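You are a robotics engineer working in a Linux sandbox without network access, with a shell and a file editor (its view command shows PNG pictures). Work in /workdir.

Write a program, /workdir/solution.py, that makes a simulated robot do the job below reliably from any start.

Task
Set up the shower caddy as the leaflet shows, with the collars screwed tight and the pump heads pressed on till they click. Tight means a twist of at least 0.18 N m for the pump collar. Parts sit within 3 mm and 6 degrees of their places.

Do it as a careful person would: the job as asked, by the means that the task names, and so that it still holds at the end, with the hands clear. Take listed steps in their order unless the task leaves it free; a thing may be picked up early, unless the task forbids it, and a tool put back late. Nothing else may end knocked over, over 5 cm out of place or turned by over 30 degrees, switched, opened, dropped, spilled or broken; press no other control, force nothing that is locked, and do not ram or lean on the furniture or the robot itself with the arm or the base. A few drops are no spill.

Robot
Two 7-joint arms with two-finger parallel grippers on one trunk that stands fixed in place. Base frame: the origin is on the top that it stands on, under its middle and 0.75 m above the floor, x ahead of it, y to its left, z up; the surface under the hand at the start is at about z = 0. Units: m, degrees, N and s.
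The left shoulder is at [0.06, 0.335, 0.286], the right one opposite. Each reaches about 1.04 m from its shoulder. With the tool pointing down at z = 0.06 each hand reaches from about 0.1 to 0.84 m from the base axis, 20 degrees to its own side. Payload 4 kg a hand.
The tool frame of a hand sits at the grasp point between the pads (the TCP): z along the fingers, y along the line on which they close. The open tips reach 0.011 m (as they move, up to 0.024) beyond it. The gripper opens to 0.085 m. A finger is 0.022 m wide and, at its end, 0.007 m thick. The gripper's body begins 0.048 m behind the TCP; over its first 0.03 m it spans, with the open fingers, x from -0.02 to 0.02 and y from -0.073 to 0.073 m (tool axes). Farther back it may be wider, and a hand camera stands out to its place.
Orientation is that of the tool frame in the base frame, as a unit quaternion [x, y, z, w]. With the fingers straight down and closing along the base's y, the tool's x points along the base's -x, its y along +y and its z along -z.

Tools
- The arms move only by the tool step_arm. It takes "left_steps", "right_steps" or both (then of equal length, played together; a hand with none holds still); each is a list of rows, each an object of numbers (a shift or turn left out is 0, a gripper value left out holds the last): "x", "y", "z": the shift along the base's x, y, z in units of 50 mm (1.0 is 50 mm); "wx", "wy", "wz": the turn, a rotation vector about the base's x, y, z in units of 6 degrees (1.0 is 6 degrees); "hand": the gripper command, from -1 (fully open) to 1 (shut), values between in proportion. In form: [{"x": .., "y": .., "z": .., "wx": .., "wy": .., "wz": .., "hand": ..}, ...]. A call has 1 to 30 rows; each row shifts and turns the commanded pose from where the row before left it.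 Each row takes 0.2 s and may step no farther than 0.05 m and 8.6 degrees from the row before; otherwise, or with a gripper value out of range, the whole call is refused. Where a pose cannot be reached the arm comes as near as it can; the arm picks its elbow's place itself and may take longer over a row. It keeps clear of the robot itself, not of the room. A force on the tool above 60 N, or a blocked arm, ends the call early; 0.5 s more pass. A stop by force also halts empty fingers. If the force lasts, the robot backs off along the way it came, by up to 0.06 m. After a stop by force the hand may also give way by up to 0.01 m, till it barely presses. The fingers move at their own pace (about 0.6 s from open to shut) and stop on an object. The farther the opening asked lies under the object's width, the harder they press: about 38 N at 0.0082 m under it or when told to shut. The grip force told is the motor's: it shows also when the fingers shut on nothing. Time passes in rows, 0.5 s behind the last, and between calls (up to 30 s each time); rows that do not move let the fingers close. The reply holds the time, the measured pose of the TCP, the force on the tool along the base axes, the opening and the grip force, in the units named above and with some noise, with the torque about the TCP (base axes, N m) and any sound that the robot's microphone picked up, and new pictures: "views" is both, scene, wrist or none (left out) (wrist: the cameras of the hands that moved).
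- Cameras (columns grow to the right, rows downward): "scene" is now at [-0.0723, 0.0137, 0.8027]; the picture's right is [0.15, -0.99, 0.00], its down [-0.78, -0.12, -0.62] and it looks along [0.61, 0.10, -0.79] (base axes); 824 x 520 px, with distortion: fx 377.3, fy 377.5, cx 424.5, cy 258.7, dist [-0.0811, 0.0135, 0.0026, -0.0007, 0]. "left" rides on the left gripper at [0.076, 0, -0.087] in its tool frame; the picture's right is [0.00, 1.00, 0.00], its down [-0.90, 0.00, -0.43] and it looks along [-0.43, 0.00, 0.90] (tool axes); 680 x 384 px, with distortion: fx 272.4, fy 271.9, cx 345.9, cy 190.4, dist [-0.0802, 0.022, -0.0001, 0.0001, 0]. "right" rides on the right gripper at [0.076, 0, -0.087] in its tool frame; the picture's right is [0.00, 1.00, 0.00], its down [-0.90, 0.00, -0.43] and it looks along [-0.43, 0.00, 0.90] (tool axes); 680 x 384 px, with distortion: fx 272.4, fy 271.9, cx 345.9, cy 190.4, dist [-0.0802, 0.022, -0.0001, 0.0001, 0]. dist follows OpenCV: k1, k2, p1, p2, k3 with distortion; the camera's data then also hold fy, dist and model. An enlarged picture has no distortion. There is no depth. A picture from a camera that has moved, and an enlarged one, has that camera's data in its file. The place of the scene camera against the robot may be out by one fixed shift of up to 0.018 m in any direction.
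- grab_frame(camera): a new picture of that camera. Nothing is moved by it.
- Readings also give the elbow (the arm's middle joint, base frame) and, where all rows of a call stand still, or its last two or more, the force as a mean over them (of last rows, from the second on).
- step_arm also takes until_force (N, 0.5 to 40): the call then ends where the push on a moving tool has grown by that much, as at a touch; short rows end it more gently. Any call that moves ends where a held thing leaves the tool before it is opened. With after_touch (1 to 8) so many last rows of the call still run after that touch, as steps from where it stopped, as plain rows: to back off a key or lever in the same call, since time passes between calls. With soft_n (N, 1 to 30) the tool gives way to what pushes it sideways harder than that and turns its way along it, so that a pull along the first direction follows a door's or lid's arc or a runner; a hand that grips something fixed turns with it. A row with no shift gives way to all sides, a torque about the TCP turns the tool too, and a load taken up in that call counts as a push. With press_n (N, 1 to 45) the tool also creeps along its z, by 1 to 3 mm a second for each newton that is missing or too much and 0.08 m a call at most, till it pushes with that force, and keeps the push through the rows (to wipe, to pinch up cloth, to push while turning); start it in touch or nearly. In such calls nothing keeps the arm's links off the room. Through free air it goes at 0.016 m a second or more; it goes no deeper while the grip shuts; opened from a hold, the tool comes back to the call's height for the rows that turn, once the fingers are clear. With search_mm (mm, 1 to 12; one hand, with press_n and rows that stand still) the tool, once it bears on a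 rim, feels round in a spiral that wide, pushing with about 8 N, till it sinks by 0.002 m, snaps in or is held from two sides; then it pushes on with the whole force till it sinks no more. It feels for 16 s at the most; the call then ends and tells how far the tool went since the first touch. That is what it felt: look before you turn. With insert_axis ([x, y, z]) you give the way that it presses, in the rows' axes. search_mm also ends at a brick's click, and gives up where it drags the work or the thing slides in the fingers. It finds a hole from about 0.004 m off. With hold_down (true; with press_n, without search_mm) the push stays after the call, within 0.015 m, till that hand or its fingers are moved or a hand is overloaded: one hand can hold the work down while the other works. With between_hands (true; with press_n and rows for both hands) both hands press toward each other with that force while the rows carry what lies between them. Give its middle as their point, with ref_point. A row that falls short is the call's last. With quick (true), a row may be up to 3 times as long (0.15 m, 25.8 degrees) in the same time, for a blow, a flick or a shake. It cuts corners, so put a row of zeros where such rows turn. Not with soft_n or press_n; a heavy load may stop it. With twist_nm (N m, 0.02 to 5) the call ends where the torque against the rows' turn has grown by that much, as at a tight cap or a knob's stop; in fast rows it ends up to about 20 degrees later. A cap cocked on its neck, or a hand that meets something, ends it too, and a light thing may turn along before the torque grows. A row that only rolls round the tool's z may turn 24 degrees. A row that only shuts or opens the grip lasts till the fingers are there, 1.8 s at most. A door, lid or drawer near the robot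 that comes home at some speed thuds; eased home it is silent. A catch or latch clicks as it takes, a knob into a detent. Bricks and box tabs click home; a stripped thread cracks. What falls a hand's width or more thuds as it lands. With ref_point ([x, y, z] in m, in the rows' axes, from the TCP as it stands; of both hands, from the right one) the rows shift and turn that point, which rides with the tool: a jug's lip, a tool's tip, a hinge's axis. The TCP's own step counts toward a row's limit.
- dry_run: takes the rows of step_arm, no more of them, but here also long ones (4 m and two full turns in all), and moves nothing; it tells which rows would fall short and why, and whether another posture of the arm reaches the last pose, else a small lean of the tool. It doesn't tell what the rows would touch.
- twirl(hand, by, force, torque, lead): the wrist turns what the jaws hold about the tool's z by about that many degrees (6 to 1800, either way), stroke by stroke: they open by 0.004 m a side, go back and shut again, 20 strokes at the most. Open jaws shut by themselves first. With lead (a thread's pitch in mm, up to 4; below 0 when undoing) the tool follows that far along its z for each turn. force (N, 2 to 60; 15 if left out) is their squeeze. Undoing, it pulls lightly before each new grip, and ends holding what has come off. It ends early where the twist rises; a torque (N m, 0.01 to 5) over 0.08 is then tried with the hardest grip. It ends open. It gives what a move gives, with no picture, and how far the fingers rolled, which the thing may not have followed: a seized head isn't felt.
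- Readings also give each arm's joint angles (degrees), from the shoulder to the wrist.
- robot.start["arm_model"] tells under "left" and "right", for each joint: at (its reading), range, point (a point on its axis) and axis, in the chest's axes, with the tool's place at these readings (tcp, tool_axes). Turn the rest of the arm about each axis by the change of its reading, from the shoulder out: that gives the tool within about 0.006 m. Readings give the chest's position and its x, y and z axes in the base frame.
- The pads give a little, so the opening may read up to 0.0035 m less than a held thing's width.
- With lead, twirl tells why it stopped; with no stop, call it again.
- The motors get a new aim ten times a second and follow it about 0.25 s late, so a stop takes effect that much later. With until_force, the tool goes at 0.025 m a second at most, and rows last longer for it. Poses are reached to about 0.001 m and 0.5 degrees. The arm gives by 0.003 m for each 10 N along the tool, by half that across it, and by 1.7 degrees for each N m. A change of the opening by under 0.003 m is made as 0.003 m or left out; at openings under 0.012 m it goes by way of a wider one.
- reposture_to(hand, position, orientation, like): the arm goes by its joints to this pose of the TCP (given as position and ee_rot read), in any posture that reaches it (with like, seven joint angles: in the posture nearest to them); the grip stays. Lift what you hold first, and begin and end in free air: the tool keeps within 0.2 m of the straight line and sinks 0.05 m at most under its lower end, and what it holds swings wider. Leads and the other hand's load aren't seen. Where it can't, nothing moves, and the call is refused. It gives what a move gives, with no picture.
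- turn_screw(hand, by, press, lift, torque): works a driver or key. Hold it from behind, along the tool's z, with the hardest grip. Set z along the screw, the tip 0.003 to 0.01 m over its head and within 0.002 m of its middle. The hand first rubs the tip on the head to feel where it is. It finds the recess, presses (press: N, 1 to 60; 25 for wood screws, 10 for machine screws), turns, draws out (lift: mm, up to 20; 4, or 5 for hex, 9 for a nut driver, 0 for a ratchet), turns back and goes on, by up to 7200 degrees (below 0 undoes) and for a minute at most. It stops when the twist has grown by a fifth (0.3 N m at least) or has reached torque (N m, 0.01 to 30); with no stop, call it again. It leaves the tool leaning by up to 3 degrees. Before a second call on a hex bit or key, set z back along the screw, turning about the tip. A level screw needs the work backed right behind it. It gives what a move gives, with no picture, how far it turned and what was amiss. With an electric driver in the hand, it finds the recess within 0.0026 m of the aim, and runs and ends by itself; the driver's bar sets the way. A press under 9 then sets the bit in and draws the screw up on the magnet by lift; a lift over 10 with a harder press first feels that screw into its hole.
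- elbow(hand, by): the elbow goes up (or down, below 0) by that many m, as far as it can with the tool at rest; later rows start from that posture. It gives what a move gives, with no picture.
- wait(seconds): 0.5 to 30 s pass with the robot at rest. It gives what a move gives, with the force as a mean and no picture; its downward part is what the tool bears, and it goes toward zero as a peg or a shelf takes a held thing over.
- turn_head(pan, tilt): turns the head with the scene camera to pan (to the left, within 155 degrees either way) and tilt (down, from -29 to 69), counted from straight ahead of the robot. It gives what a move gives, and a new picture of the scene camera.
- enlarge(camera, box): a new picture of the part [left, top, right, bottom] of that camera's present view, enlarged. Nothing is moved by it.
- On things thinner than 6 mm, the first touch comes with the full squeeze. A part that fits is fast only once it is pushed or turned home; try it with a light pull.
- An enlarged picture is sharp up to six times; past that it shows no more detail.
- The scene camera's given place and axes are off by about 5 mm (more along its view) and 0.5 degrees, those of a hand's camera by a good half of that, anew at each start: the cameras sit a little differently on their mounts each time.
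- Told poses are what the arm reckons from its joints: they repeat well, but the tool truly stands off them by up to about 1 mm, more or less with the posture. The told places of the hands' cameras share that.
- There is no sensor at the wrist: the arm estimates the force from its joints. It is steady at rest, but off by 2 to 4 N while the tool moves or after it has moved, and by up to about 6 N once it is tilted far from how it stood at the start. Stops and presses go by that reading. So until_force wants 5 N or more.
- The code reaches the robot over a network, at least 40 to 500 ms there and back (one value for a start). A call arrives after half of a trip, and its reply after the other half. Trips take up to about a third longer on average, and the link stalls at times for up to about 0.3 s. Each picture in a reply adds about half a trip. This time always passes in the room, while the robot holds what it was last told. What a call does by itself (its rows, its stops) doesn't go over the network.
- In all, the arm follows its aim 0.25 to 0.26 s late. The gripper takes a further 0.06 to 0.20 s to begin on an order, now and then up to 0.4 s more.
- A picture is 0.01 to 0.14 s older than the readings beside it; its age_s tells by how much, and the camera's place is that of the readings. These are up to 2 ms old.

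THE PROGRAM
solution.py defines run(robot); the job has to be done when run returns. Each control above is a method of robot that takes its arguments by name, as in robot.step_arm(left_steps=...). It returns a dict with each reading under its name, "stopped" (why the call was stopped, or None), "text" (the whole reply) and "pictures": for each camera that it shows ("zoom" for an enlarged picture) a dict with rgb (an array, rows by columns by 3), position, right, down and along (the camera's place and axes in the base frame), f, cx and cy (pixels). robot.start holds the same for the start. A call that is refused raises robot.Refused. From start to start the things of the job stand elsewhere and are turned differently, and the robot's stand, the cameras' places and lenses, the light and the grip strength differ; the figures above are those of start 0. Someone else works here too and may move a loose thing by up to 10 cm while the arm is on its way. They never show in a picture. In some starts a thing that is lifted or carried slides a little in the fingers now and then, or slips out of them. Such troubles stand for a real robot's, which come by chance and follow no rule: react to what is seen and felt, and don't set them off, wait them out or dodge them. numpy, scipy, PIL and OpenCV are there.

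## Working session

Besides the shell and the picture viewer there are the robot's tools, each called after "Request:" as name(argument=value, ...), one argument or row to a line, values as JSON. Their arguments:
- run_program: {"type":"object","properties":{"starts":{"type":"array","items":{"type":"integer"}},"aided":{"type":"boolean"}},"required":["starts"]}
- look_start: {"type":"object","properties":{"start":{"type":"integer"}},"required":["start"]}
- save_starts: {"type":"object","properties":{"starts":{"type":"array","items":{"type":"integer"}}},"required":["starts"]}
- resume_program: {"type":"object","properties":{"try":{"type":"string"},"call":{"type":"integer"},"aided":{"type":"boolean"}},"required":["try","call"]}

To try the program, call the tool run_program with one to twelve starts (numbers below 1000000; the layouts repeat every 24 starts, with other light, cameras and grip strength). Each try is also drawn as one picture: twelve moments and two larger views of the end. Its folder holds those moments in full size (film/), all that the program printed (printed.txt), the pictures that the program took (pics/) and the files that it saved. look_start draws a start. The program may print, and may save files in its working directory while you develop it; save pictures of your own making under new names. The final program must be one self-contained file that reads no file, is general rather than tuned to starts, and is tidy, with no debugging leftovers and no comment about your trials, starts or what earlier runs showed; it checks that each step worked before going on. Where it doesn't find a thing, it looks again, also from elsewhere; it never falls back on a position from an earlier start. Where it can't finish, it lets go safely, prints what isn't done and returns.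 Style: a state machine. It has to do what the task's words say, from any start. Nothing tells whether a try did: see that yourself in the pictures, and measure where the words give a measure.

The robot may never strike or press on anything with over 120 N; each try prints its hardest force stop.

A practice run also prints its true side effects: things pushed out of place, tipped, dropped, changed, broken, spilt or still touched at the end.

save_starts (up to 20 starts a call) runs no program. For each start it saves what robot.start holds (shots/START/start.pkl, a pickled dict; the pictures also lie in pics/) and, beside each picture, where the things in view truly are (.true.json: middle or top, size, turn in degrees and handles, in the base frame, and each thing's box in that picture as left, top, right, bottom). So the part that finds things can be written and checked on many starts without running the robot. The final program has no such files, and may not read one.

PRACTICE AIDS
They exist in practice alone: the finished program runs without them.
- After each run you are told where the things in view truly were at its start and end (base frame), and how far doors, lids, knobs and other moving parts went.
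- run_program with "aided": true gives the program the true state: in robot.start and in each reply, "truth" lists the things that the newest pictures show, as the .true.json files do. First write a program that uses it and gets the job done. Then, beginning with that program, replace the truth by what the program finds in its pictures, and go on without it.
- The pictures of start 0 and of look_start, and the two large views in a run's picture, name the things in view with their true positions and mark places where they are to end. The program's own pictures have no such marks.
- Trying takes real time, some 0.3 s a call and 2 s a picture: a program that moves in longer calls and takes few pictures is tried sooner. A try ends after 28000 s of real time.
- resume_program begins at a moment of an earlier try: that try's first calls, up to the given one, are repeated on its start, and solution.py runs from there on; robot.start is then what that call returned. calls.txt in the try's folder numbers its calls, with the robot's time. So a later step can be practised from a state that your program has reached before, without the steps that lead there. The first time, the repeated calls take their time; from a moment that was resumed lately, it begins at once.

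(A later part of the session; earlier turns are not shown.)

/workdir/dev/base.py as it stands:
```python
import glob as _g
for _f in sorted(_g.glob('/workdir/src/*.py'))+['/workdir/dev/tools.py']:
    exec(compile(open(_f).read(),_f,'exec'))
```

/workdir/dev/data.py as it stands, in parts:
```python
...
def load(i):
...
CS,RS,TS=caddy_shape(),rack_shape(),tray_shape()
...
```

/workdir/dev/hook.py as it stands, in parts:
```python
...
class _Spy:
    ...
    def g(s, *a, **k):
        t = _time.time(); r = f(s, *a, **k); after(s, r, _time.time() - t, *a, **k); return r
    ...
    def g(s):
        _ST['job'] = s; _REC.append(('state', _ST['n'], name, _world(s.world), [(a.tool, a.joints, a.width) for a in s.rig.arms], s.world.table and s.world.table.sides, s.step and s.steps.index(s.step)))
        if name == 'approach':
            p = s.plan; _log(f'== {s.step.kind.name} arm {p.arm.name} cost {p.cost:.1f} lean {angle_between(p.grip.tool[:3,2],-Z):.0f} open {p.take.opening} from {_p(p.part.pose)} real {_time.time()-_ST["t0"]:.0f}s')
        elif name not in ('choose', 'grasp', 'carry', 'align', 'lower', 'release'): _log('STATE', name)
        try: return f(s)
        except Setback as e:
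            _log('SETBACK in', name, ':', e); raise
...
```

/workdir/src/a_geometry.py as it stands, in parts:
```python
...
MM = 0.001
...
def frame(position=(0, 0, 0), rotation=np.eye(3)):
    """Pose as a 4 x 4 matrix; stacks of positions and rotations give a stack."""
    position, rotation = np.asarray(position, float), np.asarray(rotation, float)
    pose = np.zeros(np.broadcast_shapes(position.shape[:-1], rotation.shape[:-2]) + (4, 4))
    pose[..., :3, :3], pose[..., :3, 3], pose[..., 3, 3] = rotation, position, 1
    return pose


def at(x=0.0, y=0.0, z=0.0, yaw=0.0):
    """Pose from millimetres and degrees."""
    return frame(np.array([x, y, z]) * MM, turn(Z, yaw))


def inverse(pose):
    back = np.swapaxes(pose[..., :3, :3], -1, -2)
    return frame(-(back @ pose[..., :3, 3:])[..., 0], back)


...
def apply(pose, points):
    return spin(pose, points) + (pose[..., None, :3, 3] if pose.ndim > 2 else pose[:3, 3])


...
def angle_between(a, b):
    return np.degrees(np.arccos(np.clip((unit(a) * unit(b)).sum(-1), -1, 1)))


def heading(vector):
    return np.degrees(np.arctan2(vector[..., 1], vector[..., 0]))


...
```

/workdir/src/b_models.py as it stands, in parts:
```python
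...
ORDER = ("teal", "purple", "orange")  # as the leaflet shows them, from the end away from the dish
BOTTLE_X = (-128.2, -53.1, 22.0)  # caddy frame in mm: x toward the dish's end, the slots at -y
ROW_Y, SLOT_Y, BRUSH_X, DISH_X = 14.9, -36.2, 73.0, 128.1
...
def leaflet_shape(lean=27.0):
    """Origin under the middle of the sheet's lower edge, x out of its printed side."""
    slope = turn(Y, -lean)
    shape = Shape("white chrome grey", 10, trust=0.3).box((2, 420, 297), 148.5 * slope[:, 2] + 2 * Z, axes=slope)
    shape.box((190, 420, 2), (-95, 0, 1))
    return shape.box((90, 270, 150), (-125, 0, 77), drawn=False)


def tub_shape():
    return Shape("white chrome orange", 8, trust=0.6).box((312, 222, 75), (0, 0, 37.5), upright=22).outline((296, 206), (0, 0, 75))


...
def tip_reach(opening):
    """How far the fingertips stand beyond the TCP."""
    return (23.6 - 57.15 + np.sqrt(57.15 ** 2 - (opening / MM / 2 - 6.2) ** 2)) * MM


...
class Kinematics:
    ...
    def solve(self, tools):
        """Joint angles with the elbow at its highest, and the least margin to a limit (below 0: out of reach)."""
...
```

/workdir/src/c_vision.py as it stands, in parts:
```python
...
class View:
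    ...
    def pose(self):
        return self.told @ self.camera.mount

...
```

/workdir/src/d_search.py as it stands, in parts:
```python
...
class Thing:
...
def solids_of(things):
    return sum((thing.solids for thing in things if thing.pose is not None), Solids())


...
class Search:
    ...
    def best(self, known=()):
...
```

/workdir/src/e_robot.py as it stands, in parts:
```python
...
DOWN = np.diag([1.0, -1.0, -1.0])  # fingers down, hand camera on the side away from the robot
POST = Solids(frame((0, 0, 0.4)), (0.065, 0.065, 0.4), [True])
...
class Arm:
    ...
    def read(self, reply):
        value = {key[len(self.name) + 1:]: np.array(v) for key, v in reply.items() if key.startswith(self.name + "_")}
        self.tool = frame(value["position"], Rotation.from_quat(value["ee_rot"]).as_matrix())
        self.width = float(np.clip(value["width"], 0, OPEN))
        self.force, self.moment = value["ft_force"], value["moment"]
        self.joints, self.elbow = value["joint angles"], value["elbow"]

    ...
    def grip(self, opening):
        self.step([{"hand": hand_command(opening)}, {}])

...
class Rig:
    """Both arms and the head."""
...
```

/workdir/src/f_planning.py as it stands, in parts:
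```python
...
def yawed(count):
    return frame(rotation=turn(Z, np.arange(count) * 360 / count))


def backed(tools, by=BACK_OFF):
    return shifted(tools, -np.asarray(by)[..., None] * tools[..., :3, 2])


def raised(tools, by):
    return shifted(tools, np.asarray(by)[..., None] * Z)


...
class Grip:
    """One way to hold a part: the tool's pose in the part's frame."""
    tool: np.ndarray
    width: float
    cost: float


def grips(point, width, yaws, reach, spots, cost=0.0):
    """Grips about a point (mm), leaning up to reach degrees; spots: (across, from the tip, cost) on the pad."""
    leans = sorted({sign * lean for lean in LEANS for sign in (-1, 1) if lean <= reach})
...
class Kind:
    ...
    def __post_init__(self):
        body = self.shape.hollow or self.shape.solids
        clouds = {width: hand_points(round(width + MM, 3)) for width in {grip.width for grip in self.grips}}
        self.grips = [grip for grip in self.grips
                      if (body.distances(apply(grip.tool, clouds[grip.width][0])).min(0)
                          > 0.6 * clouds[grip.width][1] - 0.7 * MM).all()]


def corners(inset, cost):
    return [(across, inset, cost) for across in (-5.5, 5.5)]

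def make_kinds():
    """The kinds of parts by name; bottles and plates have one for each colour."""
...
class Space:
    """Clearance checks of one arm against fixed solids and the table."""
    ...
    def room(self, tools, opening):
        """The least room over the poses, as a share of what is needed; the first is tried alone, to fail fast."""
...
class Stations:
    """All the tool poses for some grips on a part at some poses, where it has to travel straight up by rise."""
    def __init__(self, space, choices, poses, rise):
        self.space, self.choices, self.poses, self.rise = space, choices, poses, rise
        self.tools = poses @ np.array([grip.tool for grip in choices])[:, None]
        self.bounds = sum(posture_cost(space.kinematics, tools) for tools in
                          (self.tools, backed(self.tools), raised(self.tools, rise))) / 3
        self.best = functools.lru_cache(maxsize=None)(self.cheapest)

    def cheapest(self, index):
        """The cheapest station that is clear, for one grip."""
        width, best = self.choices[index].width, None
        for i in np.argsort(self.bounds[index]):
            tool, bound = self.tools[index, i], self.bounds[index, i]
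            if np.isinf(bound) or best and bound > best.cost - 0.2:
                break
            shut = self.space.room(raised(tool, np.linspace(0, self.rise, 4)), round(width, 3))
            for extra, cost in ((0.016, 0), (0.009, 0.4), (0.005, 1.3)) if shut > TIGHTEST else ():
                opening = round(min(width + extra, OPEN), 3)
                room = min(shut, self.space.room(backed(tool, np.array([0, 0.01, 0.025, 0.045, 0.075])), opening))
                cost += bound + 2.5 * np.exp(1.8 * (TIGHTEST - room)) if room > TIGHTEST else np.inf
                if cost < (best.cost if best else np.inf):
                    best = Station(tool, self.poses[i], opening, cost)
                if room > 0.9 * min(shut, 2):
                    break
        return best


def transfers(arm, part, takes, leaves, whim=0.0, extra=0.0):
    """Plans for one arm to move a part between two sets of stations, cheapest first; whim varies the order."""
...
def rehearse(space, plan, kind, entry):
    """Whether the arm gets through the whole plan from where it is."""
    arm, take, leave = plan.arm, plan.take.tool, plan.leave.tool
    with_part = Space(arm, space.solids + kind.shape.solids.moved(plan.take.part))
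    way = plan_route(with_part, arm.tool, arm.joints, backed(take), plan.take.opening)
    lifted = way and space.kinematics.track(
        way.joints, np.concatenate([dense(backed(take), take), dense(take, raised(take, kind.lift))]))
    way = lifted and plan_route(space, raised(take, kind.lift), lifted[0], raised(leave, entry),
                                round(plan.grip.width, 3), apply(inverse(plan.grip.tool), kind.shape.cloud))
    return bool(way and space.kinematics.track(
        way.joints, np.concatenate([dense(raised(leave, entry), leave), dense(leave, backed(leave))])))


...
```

View /workdir/scratch/o.png

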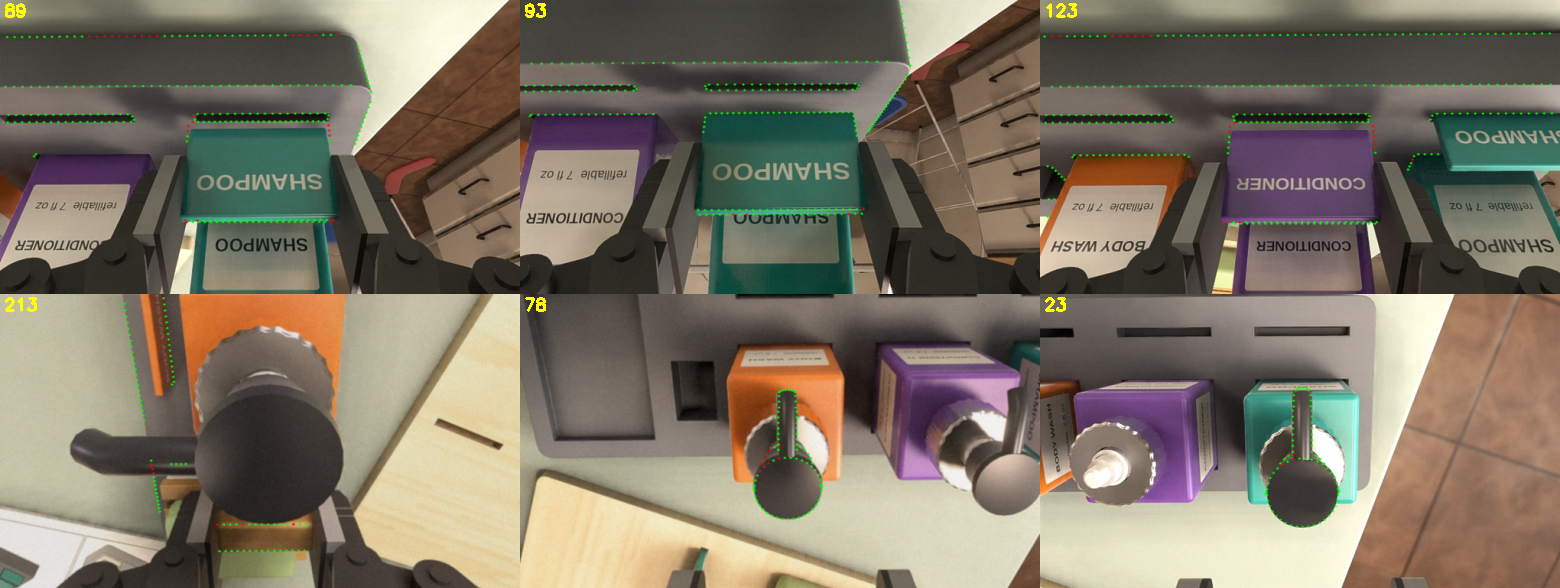

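```bash
cd /workdir && export OMP_NUM_THREADS=1 OPENBLAS_NUM_THREADS=1 && cat dev/data.py dev/t5.py && cat > dev/t4.py <<'E'
exec(open('/workdir/dev/data.py').read())
t0=time.time(); K=make_kinds()
class FR:
    def __init__(s,i): s.start=pickle.load(open(f'/workdir/shots/{i}/start.pkl','rb'))
F=8
seats=[(f'{c} bottle',at(x,ROW_Y,F),.03) for c,x in zip(ORDER,BOTTLE_X)]+[('tube',at(x,ROW_Y,F+111.4),.108) for x in BOTTLE_X]+[('collar',at(x,ROW_Y,114.7),.046) for x in BOTTLE_X]+[('head',at(x,ROW_Y,144.5,-90),.018) for x in BOTTLE_X]+[(f'{c} plate',at(x,SLOT_Y,22),.014) for c,x in zip(ORDER,BOTTLE_X)]+[('dish',at(DISH_X,0,22),.016),('grid',at(DISH_X,0,37),.015),('soap',at(DISH_X,0,52),.01),('brush',at(BRUSH_X,ROW_Y,F),.03)]
for i in map(int,sys.argv[1:]):
    rig=Rig(FR(i)); t0=time.time()
    for a in rig.arms: a.tool=a.home; a.joints=a.kinematics.solve(a.home)[0]
    A=pickle.load(open(f'/workdir/scratch/all{i}.pkl','rb'))
    names=['caddy','rack','tray','leaflet','tub']+['tube']*3+['head']*3+['teal plate','orange plate','purple plate']+[c+' bottle' for c in ORDER]+['soap','dish','grid','brush']+['collar']*3
    sh=dict(caddy=CS,rack=RS,tray=TS,leaflet=leaflet_shape(),tub=tub_shape())
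    TH=[Thing(n,sh.get(n) or K[n].shape,None,p) for n,(_,p) in zip(names,A)]; done=set(); msg=f'caddy {TH[0].pose[:2,3]} {heading(TH[0].pose[:3,0]):.0f}'
    for n,seat,entry in seats:
        t=[t for t in TH if t.name==n and t not in done][0]; S=solids_of(o for o in TH if o is not t)+POST; k=K[n]
        SP={a:Space(a,S) for a in rig.arms}
        ST={a:(Stations(SP[a],k.grips,t.pose@k.symmetries,k.lift),Stations(SP[a],k.grips,TH[0].pose@seat@k.symmetries,entry)) for a in rig.arms}
        gen=heapq.merge(*(transfers(a,t,*ST[a]) for a in rig.arms))
        nb=0; best=None
        for p in itertools.islice(gen,8):
            if rehearse(SP[p.arm],p,k,entry): best=p; break
            nb+=1
        if best is None:
            msg+=f'\n   {n}:NONE{nb}(t{angle_between(t.pose[:3,2],Z):.0f})'
            for a in rig.arms:
                for lab,st in zip(('take','leave'),ST[a]):
                    ok=sorted({int(round(angle_between(g.tool[:3,2],-Z))) for j,g in enumerate(k.grips) if st.best(j)})
                    msg+=f' {a.name[0]}-{lab}{ok and (ok[0],ok[-1])}'
        elif best.cost>5.5 or nb: msg+=f' {n}:{best.arm.name[0]}{best.cost:.1f}/{angle_between(best.grip.tool[:3,2],-Z):.0f}'+'!'*nb
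        t.pose=TH[0].pose@seat; done.add(t)
        if n=='collar':
            tools=TH[0].pose@seat@at(z=18)@yawed(12)@frame(rotation=DOWN)
            r=[(SP[a].room(tools,0.045),a.kinematics.solve(raised(tools,0.06))[1].max()) for a in rig.arms]
            if not any(x>1 and m>8 for x,m in r): msg+=f' TW{np.round(r,1).tolist()}'
    print(i,msg,flush=True)
E
(python3 dev/t4.py 0 1 2 3 4 5 6 7 8 9 10 11 > scratch/a.txt 2>&1 &) ; python3 dev/t4.py 12 13 14 15 16 17 18 19 20 21 22 23 > scratch/b.txt 2>&1; sleep 20; cat scratch/a.txt scratch/b.txt
```

```text
exec(open('/workdir/dev/base.py').read())
import time
def truth_poses(T):
    g=lambda n:[t for t in T if t['name']==n]
    c=g('shower caddy')[0]; tubes=g('pump tube'); plates=g('name plate')
    cad=frame(np.r_[c['centre'][:2],0],turn(Z,c['yaw']))
    rack=frame(np.r_[np.mean([t['centre'] for t in tubes],0)[:2],0],turn(Z,heading(np.subtract(tubes[2]['centre'],tubes[0]['centre']))-90))
    tray=frame(np.r_[np.mean([t['centre'] for t in plates],0)[:2],0],turn(Z,plates[0]['yaw']-90))
    return cad,rack,tray
def arm_solids(K,tool):
    P=K.link_points(tool[None],K.elbows(tool[None]))[0]; out=hand_shape(OPEN).solids.grown(3*MM).moved(tool)
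    for p,q in((K.shoulder,P[4]),(P[4],P[11])):
        z=unit(q-p); x=unit(np.cross(z,[.3,.5,.1])); out+=Solids(frame((p+q)/2,np.c_[x,np.cross(z,x),z]),[.06,.06,norm(q-p)/2+.05],[True])
    return out
def load(i):
    L=pickle.load(open(f'/workdir/data/{i}/log.pkl','rb'))
    st=pickle.load(open(f'/workdir/shots/{i}/start.pkl','rb'))
    M={c:Camera() for c in('left','right','scene')}; V=[]
    post=Solids(frame((0,0,.15)),[.065,.065,.15],[True])+Solids(frame((0,0,.286)),[.09,.3,.06],[False])
    for l in L:
        hs=hand_shape(OPEN).solids.grown(3*MM).moved(View(l[2],None).told@inverse(l[6])) if l[1]!='scene' else sum((arm_solids(Kinematics(h,st,frame(st[h+"_position"],Rotation.from_quat(st[h+"_ee_rot"]).as_matrix())),frame((.42,.43*s,.4),np.diag([1.,-1,-1]))) for h,s in(('left',1),('right',-1))),Solids())
        v=View(l[2],M[l[1]],hs+post.only([True,False])); v.tag=l[0]; v.cam=l[1]; v.told_mount=l[6]; V.append(v)
    for c in M: M[c].balance([v for v in V if v.cam==c])
    return V,M,L[0][5]
CAL=pickle.load(open('/workdir/scratch/cal.pkl','rb'))
CS,RS,TS=caddy_shape(),rack_shape(),tray_shape()
def loadcal(i):
    V,M,T=load(i); P,M2=CAL[i]
    for k in M: M[k].mount[:]=M2[k]
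    return V,M,T,P
def loadfix(i):
    V,M,T=load(i); P,mounts,sides=pickle.load(open('/workdir/scratch/fix.pkl','rb'))[i]
    for k in M: M[k].mount[:]=mounts[k]
    TH=[Thing('caddy',CS,UPRIGHT),Thing('rack',RS,UPRIGHT),Thing('tray',TS,UPRIGHT),Thing('leaflet',leaflet_shape(),UPRIGHT),Thing('tub',tub_shape(),UPRIGHT)]
    for t,p in zip(TH,P): t.pose=p
    tab=Table.__new__(Table); tab.sides=sides
    return V,M,T,TH,tab
exec(open('/workdir/dev/t4.py').read().split('for i in map')[0].replace('; print({','; ({'))
from collections import Counter
def why(arm,kind,poses,rise,TH,t):
    sp=Space(arm,solids_of(o for o in TH if o is not t)+POST); st=Stations(sp,kind,poses,rise)
    fin=np.flatnonzero(np.isfinite(st.bounds.min(1))); ok=[i for i in fin if st.best(i)]
    msg=f'ik{len(fin)} ok{len(ok)}'
    if ok: msg+=' leans'+str(sorted({int(round(angle_between(kind.grips[i].tool[:3,2],-Z))) for i in ok})[::2])
    elif len(fin):
        best=(-9,)
        for i in fin:
            g=kind.grips[i]
            for j in np.flatnonzero(np.isfinite(st.bounds[i])):
                tools=np.concatenate([st.tools[i,j][None],backed(st.tools[i,j],np.array([.03,.075])),shifted(st.tools[i,j],np.array([[0,0,rise]]))])
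                s=min(sp.slack(tools,*hand_points(round(min(g.width+.008,OPEN),3))).min(),sp.arm_slack(tools).min())
                if s>best[0]: best=(s,tools,g)
        s,tools,g=best; pts,needs=hand_points(round(min(g.width+.008,OPEN),3))
        c=[((o.solids.distances(apply(tools,pts).reshape(-1,3)).min(0).reshape(4,-1)-needs).min(),o.name) for o in TH if o is not t]
        msg+=f' best{s*1000:.1f} {[(n,round(d*1000)) for d,n in sorted(c)[:2] if d<0.002]} arm{sp.arm_slack(tools).min()*1000:.0f}'
    return msg
for i in map(int,sys.argv[2:]):
    rig=Rig(FR(i))
    A=pickle.load(open(f'/workdir/scratch/all{i}.pkl','rb'))
    names=['caddy','rack','tray','leaflet','tub']+['tube']*3+['head']*3+['teal plate','orange plate','purple plate']+[c+' bottle' for c in ORDER]+['soap','dish','grid','brush']+['collar']*3
    sh=dict(caddy=CS,rack=RS,tray=TS,leaflet=leaflet_shape(),tub=tub_shape())
    TH=[Thing(n,sh.get(n) or K[n].shape,None,p) for n,(_,p) in zip(names,A)]; done=set()
    for n,seat,entry in seats:
        t=[t for t in TH if t.name==n and t not in done][0]; S=solids_of(o for o in TH if o is not t)+POST; best=None
        if any(w in n for w in sys.argv[1].split(',')):
            arms=sorted(rig.arms,key=lambda a:norm(a.kinematics.shoulder-t.middle))
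            for arm in arms: best=best or plan_transfer(Space(arm,S),arm,K[n],t.pose,TH[0].pose@seat@K[n].symmetries,entry,9)
            if best is None:
                for arm in arms[:1+('plate' in n)]: print(i,n,f't{angle_between(t.pose[:3,2],Z):.0f}',arm.name[0],'TAKE',why(arm,K[n],t.pose@K[n].symmetries,K[n].lift,TH,t),'| LEAVE',why(arm,K[n],TH[0].pose@seat@K[n].symmetries,entry,TH,t),flush=True)
        t.pose=TH[0].pose@seat; done.add(t)
0 caddy [ 0.527 -0.037] -23
   orange bottle:NONE0(t90) l-take[] l-leave(0, 90) r-take[] r-leave(0, 80)
1 caddy [0.487 0.006] -175
   collar:NONE0(t153) l-take(100, 100) l-leave(0, 80) r-take(100, 100) r-leave(0, 90) purple plate:r4.7/24!!!!!
2 caddy [ 0.488 -0.096] 179
3 caddy [ 0.495 -0.1  ] -14 brush:r3.8/16!!
4 caddy [ 0.525 -0.099] 98
5 caddy [ 0.578 -0.014] -39 collar:l4.9/42!
   brush:NONE5(t0) l-take(0, 70) l-leave(0, 8) r-take(8, 16) r-leave(0, 16)
6 caddy [ 0.489 -0.066] 131
   teal plate:NONE0(t0) l-take[] l-leave[] r-take(0, 42) r-leave[]
7 caddy [ 0.484 -0.064] -38 collar:r1.5/16!!
8 caddy [ 0.527 -0.038] 89
   purple bottle:NONE0(t90) l-take(90, 100) l-leave(0, 90) r-take(90, 138) r-leave(0, 70)
   orange plate:NONE0(t0) l-take[] l-leave[] r-take(0, 42) r-leave[]
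9 caddy [ 0.481 -0.153] 59 brush:l3.4/33!!!!!
10 caddy [ 0.507 -0.034] -169
   teal plate:NONE0(t0) l-take[] l-leave(24, 80) r-take(0, 42) r-leave[]
11 caddy [ 0.513 -0.027] 137
   teal plate:NONE0(t0) l-take(16, 42) l-leave[] r-take(0, 42) r-leave[]
   purple plate:NONE0(t0) l-take[] l-leave(24, 42) r-take(0, 42) r-leave[]
   orange plate:NONE0(t0) l-take[] l-leave(24, 60) r-take(0, 42) r-leave[]
12 caddy [ 0.485 -0.081] 164
   teal bottle:NONE0(t90) l-take[] l-leave(8, 90) r-take(90, 138) r-leave(0, 90)
13 caddy [ 0.49 -0.15] 2
14 caddy [ 0.518 -0.041] -73
15 caddy [ 0.581 -0.081] 58
   orange bottle:NONE0(t90) l-take[] l-leave(0, 90) r-take(100, 125) r-leave(0, 80) collar:r4.5/16!
   grid:NONE0(t0) l-take[] l-leave(0, 60) r-take[] r-leave(0, 60)
16 caddy [ 0.556 -0.035] -80 brush:l2.3/8!!!
17 caddy [0.557 0.016] 160
   teal plate:NONE0(t0) l-take[] l-leave(24, 42) r-take(0, 51) r-leave[]
   purple plate:NONE0(t0) l-take[] l-leave(24, 80) r-take(8, 51) r-leave[]
   orange plate:NONE0(t0) l-take[] l-leave(24, 80) r-take(0, 70) r-leave[]
18 caddy [ 0.51  -0.026] -107 purple bottle:r5.9/80
19 caddy [ 0.519 -0.075] 134 teal bottle:r6.4/42
   collar:NONE2(t0) l-take(8, 8) l-leave(0, 90) r-take[] r-leave(0, 80)
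   teal plate:NONE0(t0) l-take[] l-leave[] r-take(0, 42) r-leave[]
   purple plate:NONE0(t0) l-take[] l-leave(24, 24) r-take(8, 51) r-leave[]
20 caddy [ 0.485 -0.088] -21
21 caddy [ 0.489 -0.072] 133
   teal plate:NONE0(t0) l-take[] l-leave[] r-take(0, 42) r-leave[] purple plate:r2.4/24!
22 caddy [ 0.501 -0.129] -162
23 caddy [ 0.466 -0.05 ] 135
   orange bottle:NONE0(t90) l-take[] l-leave(0, 80) r-take(60, 138) r-leave(0, 80)
   teal plate:NONE8(t0) l-take(24, 42) l-leave(24, 24) r-take(0, 33) r-leave(24, 24)
```

```bash
cd /workdir && export OMP_NUM_THREADS=1 OPENBLAS_NUM_THREADS=1 && python3 - <<'E'
p='src/f_planning.py'; s=open(p).read()
s=s.replace('''    width: float
    cost: float


def grips''','''    width: float
    cost: float
    depth: float = 0.0  # the straight way along the fingers before the grasp and after letting go


def grips''')
s=s.replace('''                          > 0.6 * clouds[grip.width][1] - 0.7 * MM).all()]
''','''                          > 0.6 * clouds[grip.width][1] - 0.7 * MM).all()]
        for grip in self.grips:
            points = apply(inverse(grip.tool), self.shape.cloud)
            grip.depth = tip_reach(grip.width) - points[np.abs(points[:, 0]) < 0.016, 2].min() + 0.018
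''')
s=s.replace("(self.tools, backed(self.tools), raised(self.tools, rise))) / 3","(self.tools, backed(self.tools, depths), raised(self.tools, rise))) / 3")
s=s.replace("        self.bounds = sum(","        depths = np.array([[grip.depth] for grip in choices])\n        self.bounds = sum(")
s=s.replace("backed(tool, np.array([0, 0.01, 0.025, 0.045, 0.075]))","backed(tool, np.linspace(0, 1, 5) ** 1.5 * self.choices[index].depth)")
s=s.replace("backed(take)","backed(take, plan.grip.depth)").replace("backed(leave)","backed(leave, plan.grip.depth)")
open(p,'w').write(s)
E
(python3 dev/t4.py 0 1 3 5 6 7 8 9 10 11 > scratch/a.txt 2>&1 &) ; python3 dev/t4.py 12 15 16 17 18 19 21 23 > scratch/b.txt 2>&1; sleep 25; cat scratch/a.txt scratch/b.txt
```

```text
0 caddy [ 0.527 -0.037] -23
   orange bottle:NONE0(t90) l-take[] l-leave(0, 90) r-take[] r-leave(0, 80) collar:l4.4/8!
1 caddy [0.487 0.006] -175
   collar:NONE0(t153) l-take(100, 100) l-leave(0, 90) r-take(100, 100) r-leave(0, 90)
3 caddy [ 0.495 -0.1  ] -14 brush:r3.8/16!!
5 caddy [ 0.578 -0.014] -39
   brush:NONE5(t0) l-take(0, 70) l-leave(0, 8) r-take(8, 16) r-leave(0, 16)
6 caddy [ 0.489 -0.066] 131
7 caddy [ 0.484 -0.064] -38 collar:r1.1/16!
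8 caddy [ 0.527 -0.038] 89
   purple bottle:NONE0(t90) l-take(90, 100) l-leave(0, 90) r-take(90, 138) r-leave(0, 70) orange plate:r5.2/24!!!!!
9 caddy [ 0.481 -0.153] 59 brush:l3.4/33!!!!!
10 caddy [ 0.507 -0.034] -169 collar:l3.2/24!!
   teal plate:NONE0(t0) l-take[] l-leave(24, 80) r-take(0, 51) r-leave[]
11 caddy [ 0.513 -0.027] 137
   teal plate:NONE0(t0) l-take(16, 51) l-leave[] r-take(0, 42) r-leave[]
   purple plate:NONE0(t0) l-take[] l-leave(24, 51) r-take(0, 42) r-leave[]
   orange plate:NONE4(t0) l-take[] l-leave(24, 70) r-take(0, 42) r-leave(24, 24)
12 caddy [ 0.485 -0.081] 164
   teal bottle:NONE0(t90) l-take[] l-leave(8, 90) r-take(90, 138) r-leave(0, 90) orange bottle:r4.9/80! teal plate:l1.9/33!!
15 caddy [ 0.581 -0.081] 58
   orange bottle:NONE0(t90) l-take[] l-leave(0, 90) r-take(100, 125) r-leave(0, 80) collar:l3.9/16!
   grid:NONE0(t0) l-take[] l-leave(0, 60) r-take[] r-leave(0, 60)
16 caddy [ 0.556 -0.035] -80 brush:l2.3/8!!!
17 caddy [0.557 0.016] 160
   teal plate:NONE0(t0) l-take[] l-leave(24, 51) r-take(0, 51) r-leave[]
   purple plate:NONE0(t0) l-take[] l-leave(24, 80) r-take(8, 60) r-leave[]
   orange plate:NONE0(t0) l-take[] l-leave(24, 80) r-take(0, 70) r-leave[]
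18 caddy [ 0.51  -0.026] -107 purple bottle:r5.9/80
19 caddy [ 0.519 -0.075] 134 teal bottle:r6.8/42!!
   collar:NONE2(t0) l-take(8, 8) l-leave(0, 100) r-take[] r-leave(0, 80)
   teal plate:NONE0(t0) l-take[] l-leave[] r-take(0, 51) r-leave[] purple plate:r3.5/24!!! orange plate:r2.9/24!!!
21 caddy [ 0.489 -0.072] 133 dish:r4.1/16!!!!!
23 caddy [ 0.466 -0.05 ] 135
   orange bottle:NONE0(t90) l-take[] l-leave(0, 80) r-take(60, 138) r-leave(0, 80) teal plate:r2.2/24!! purple plate:r1.9/24!
```

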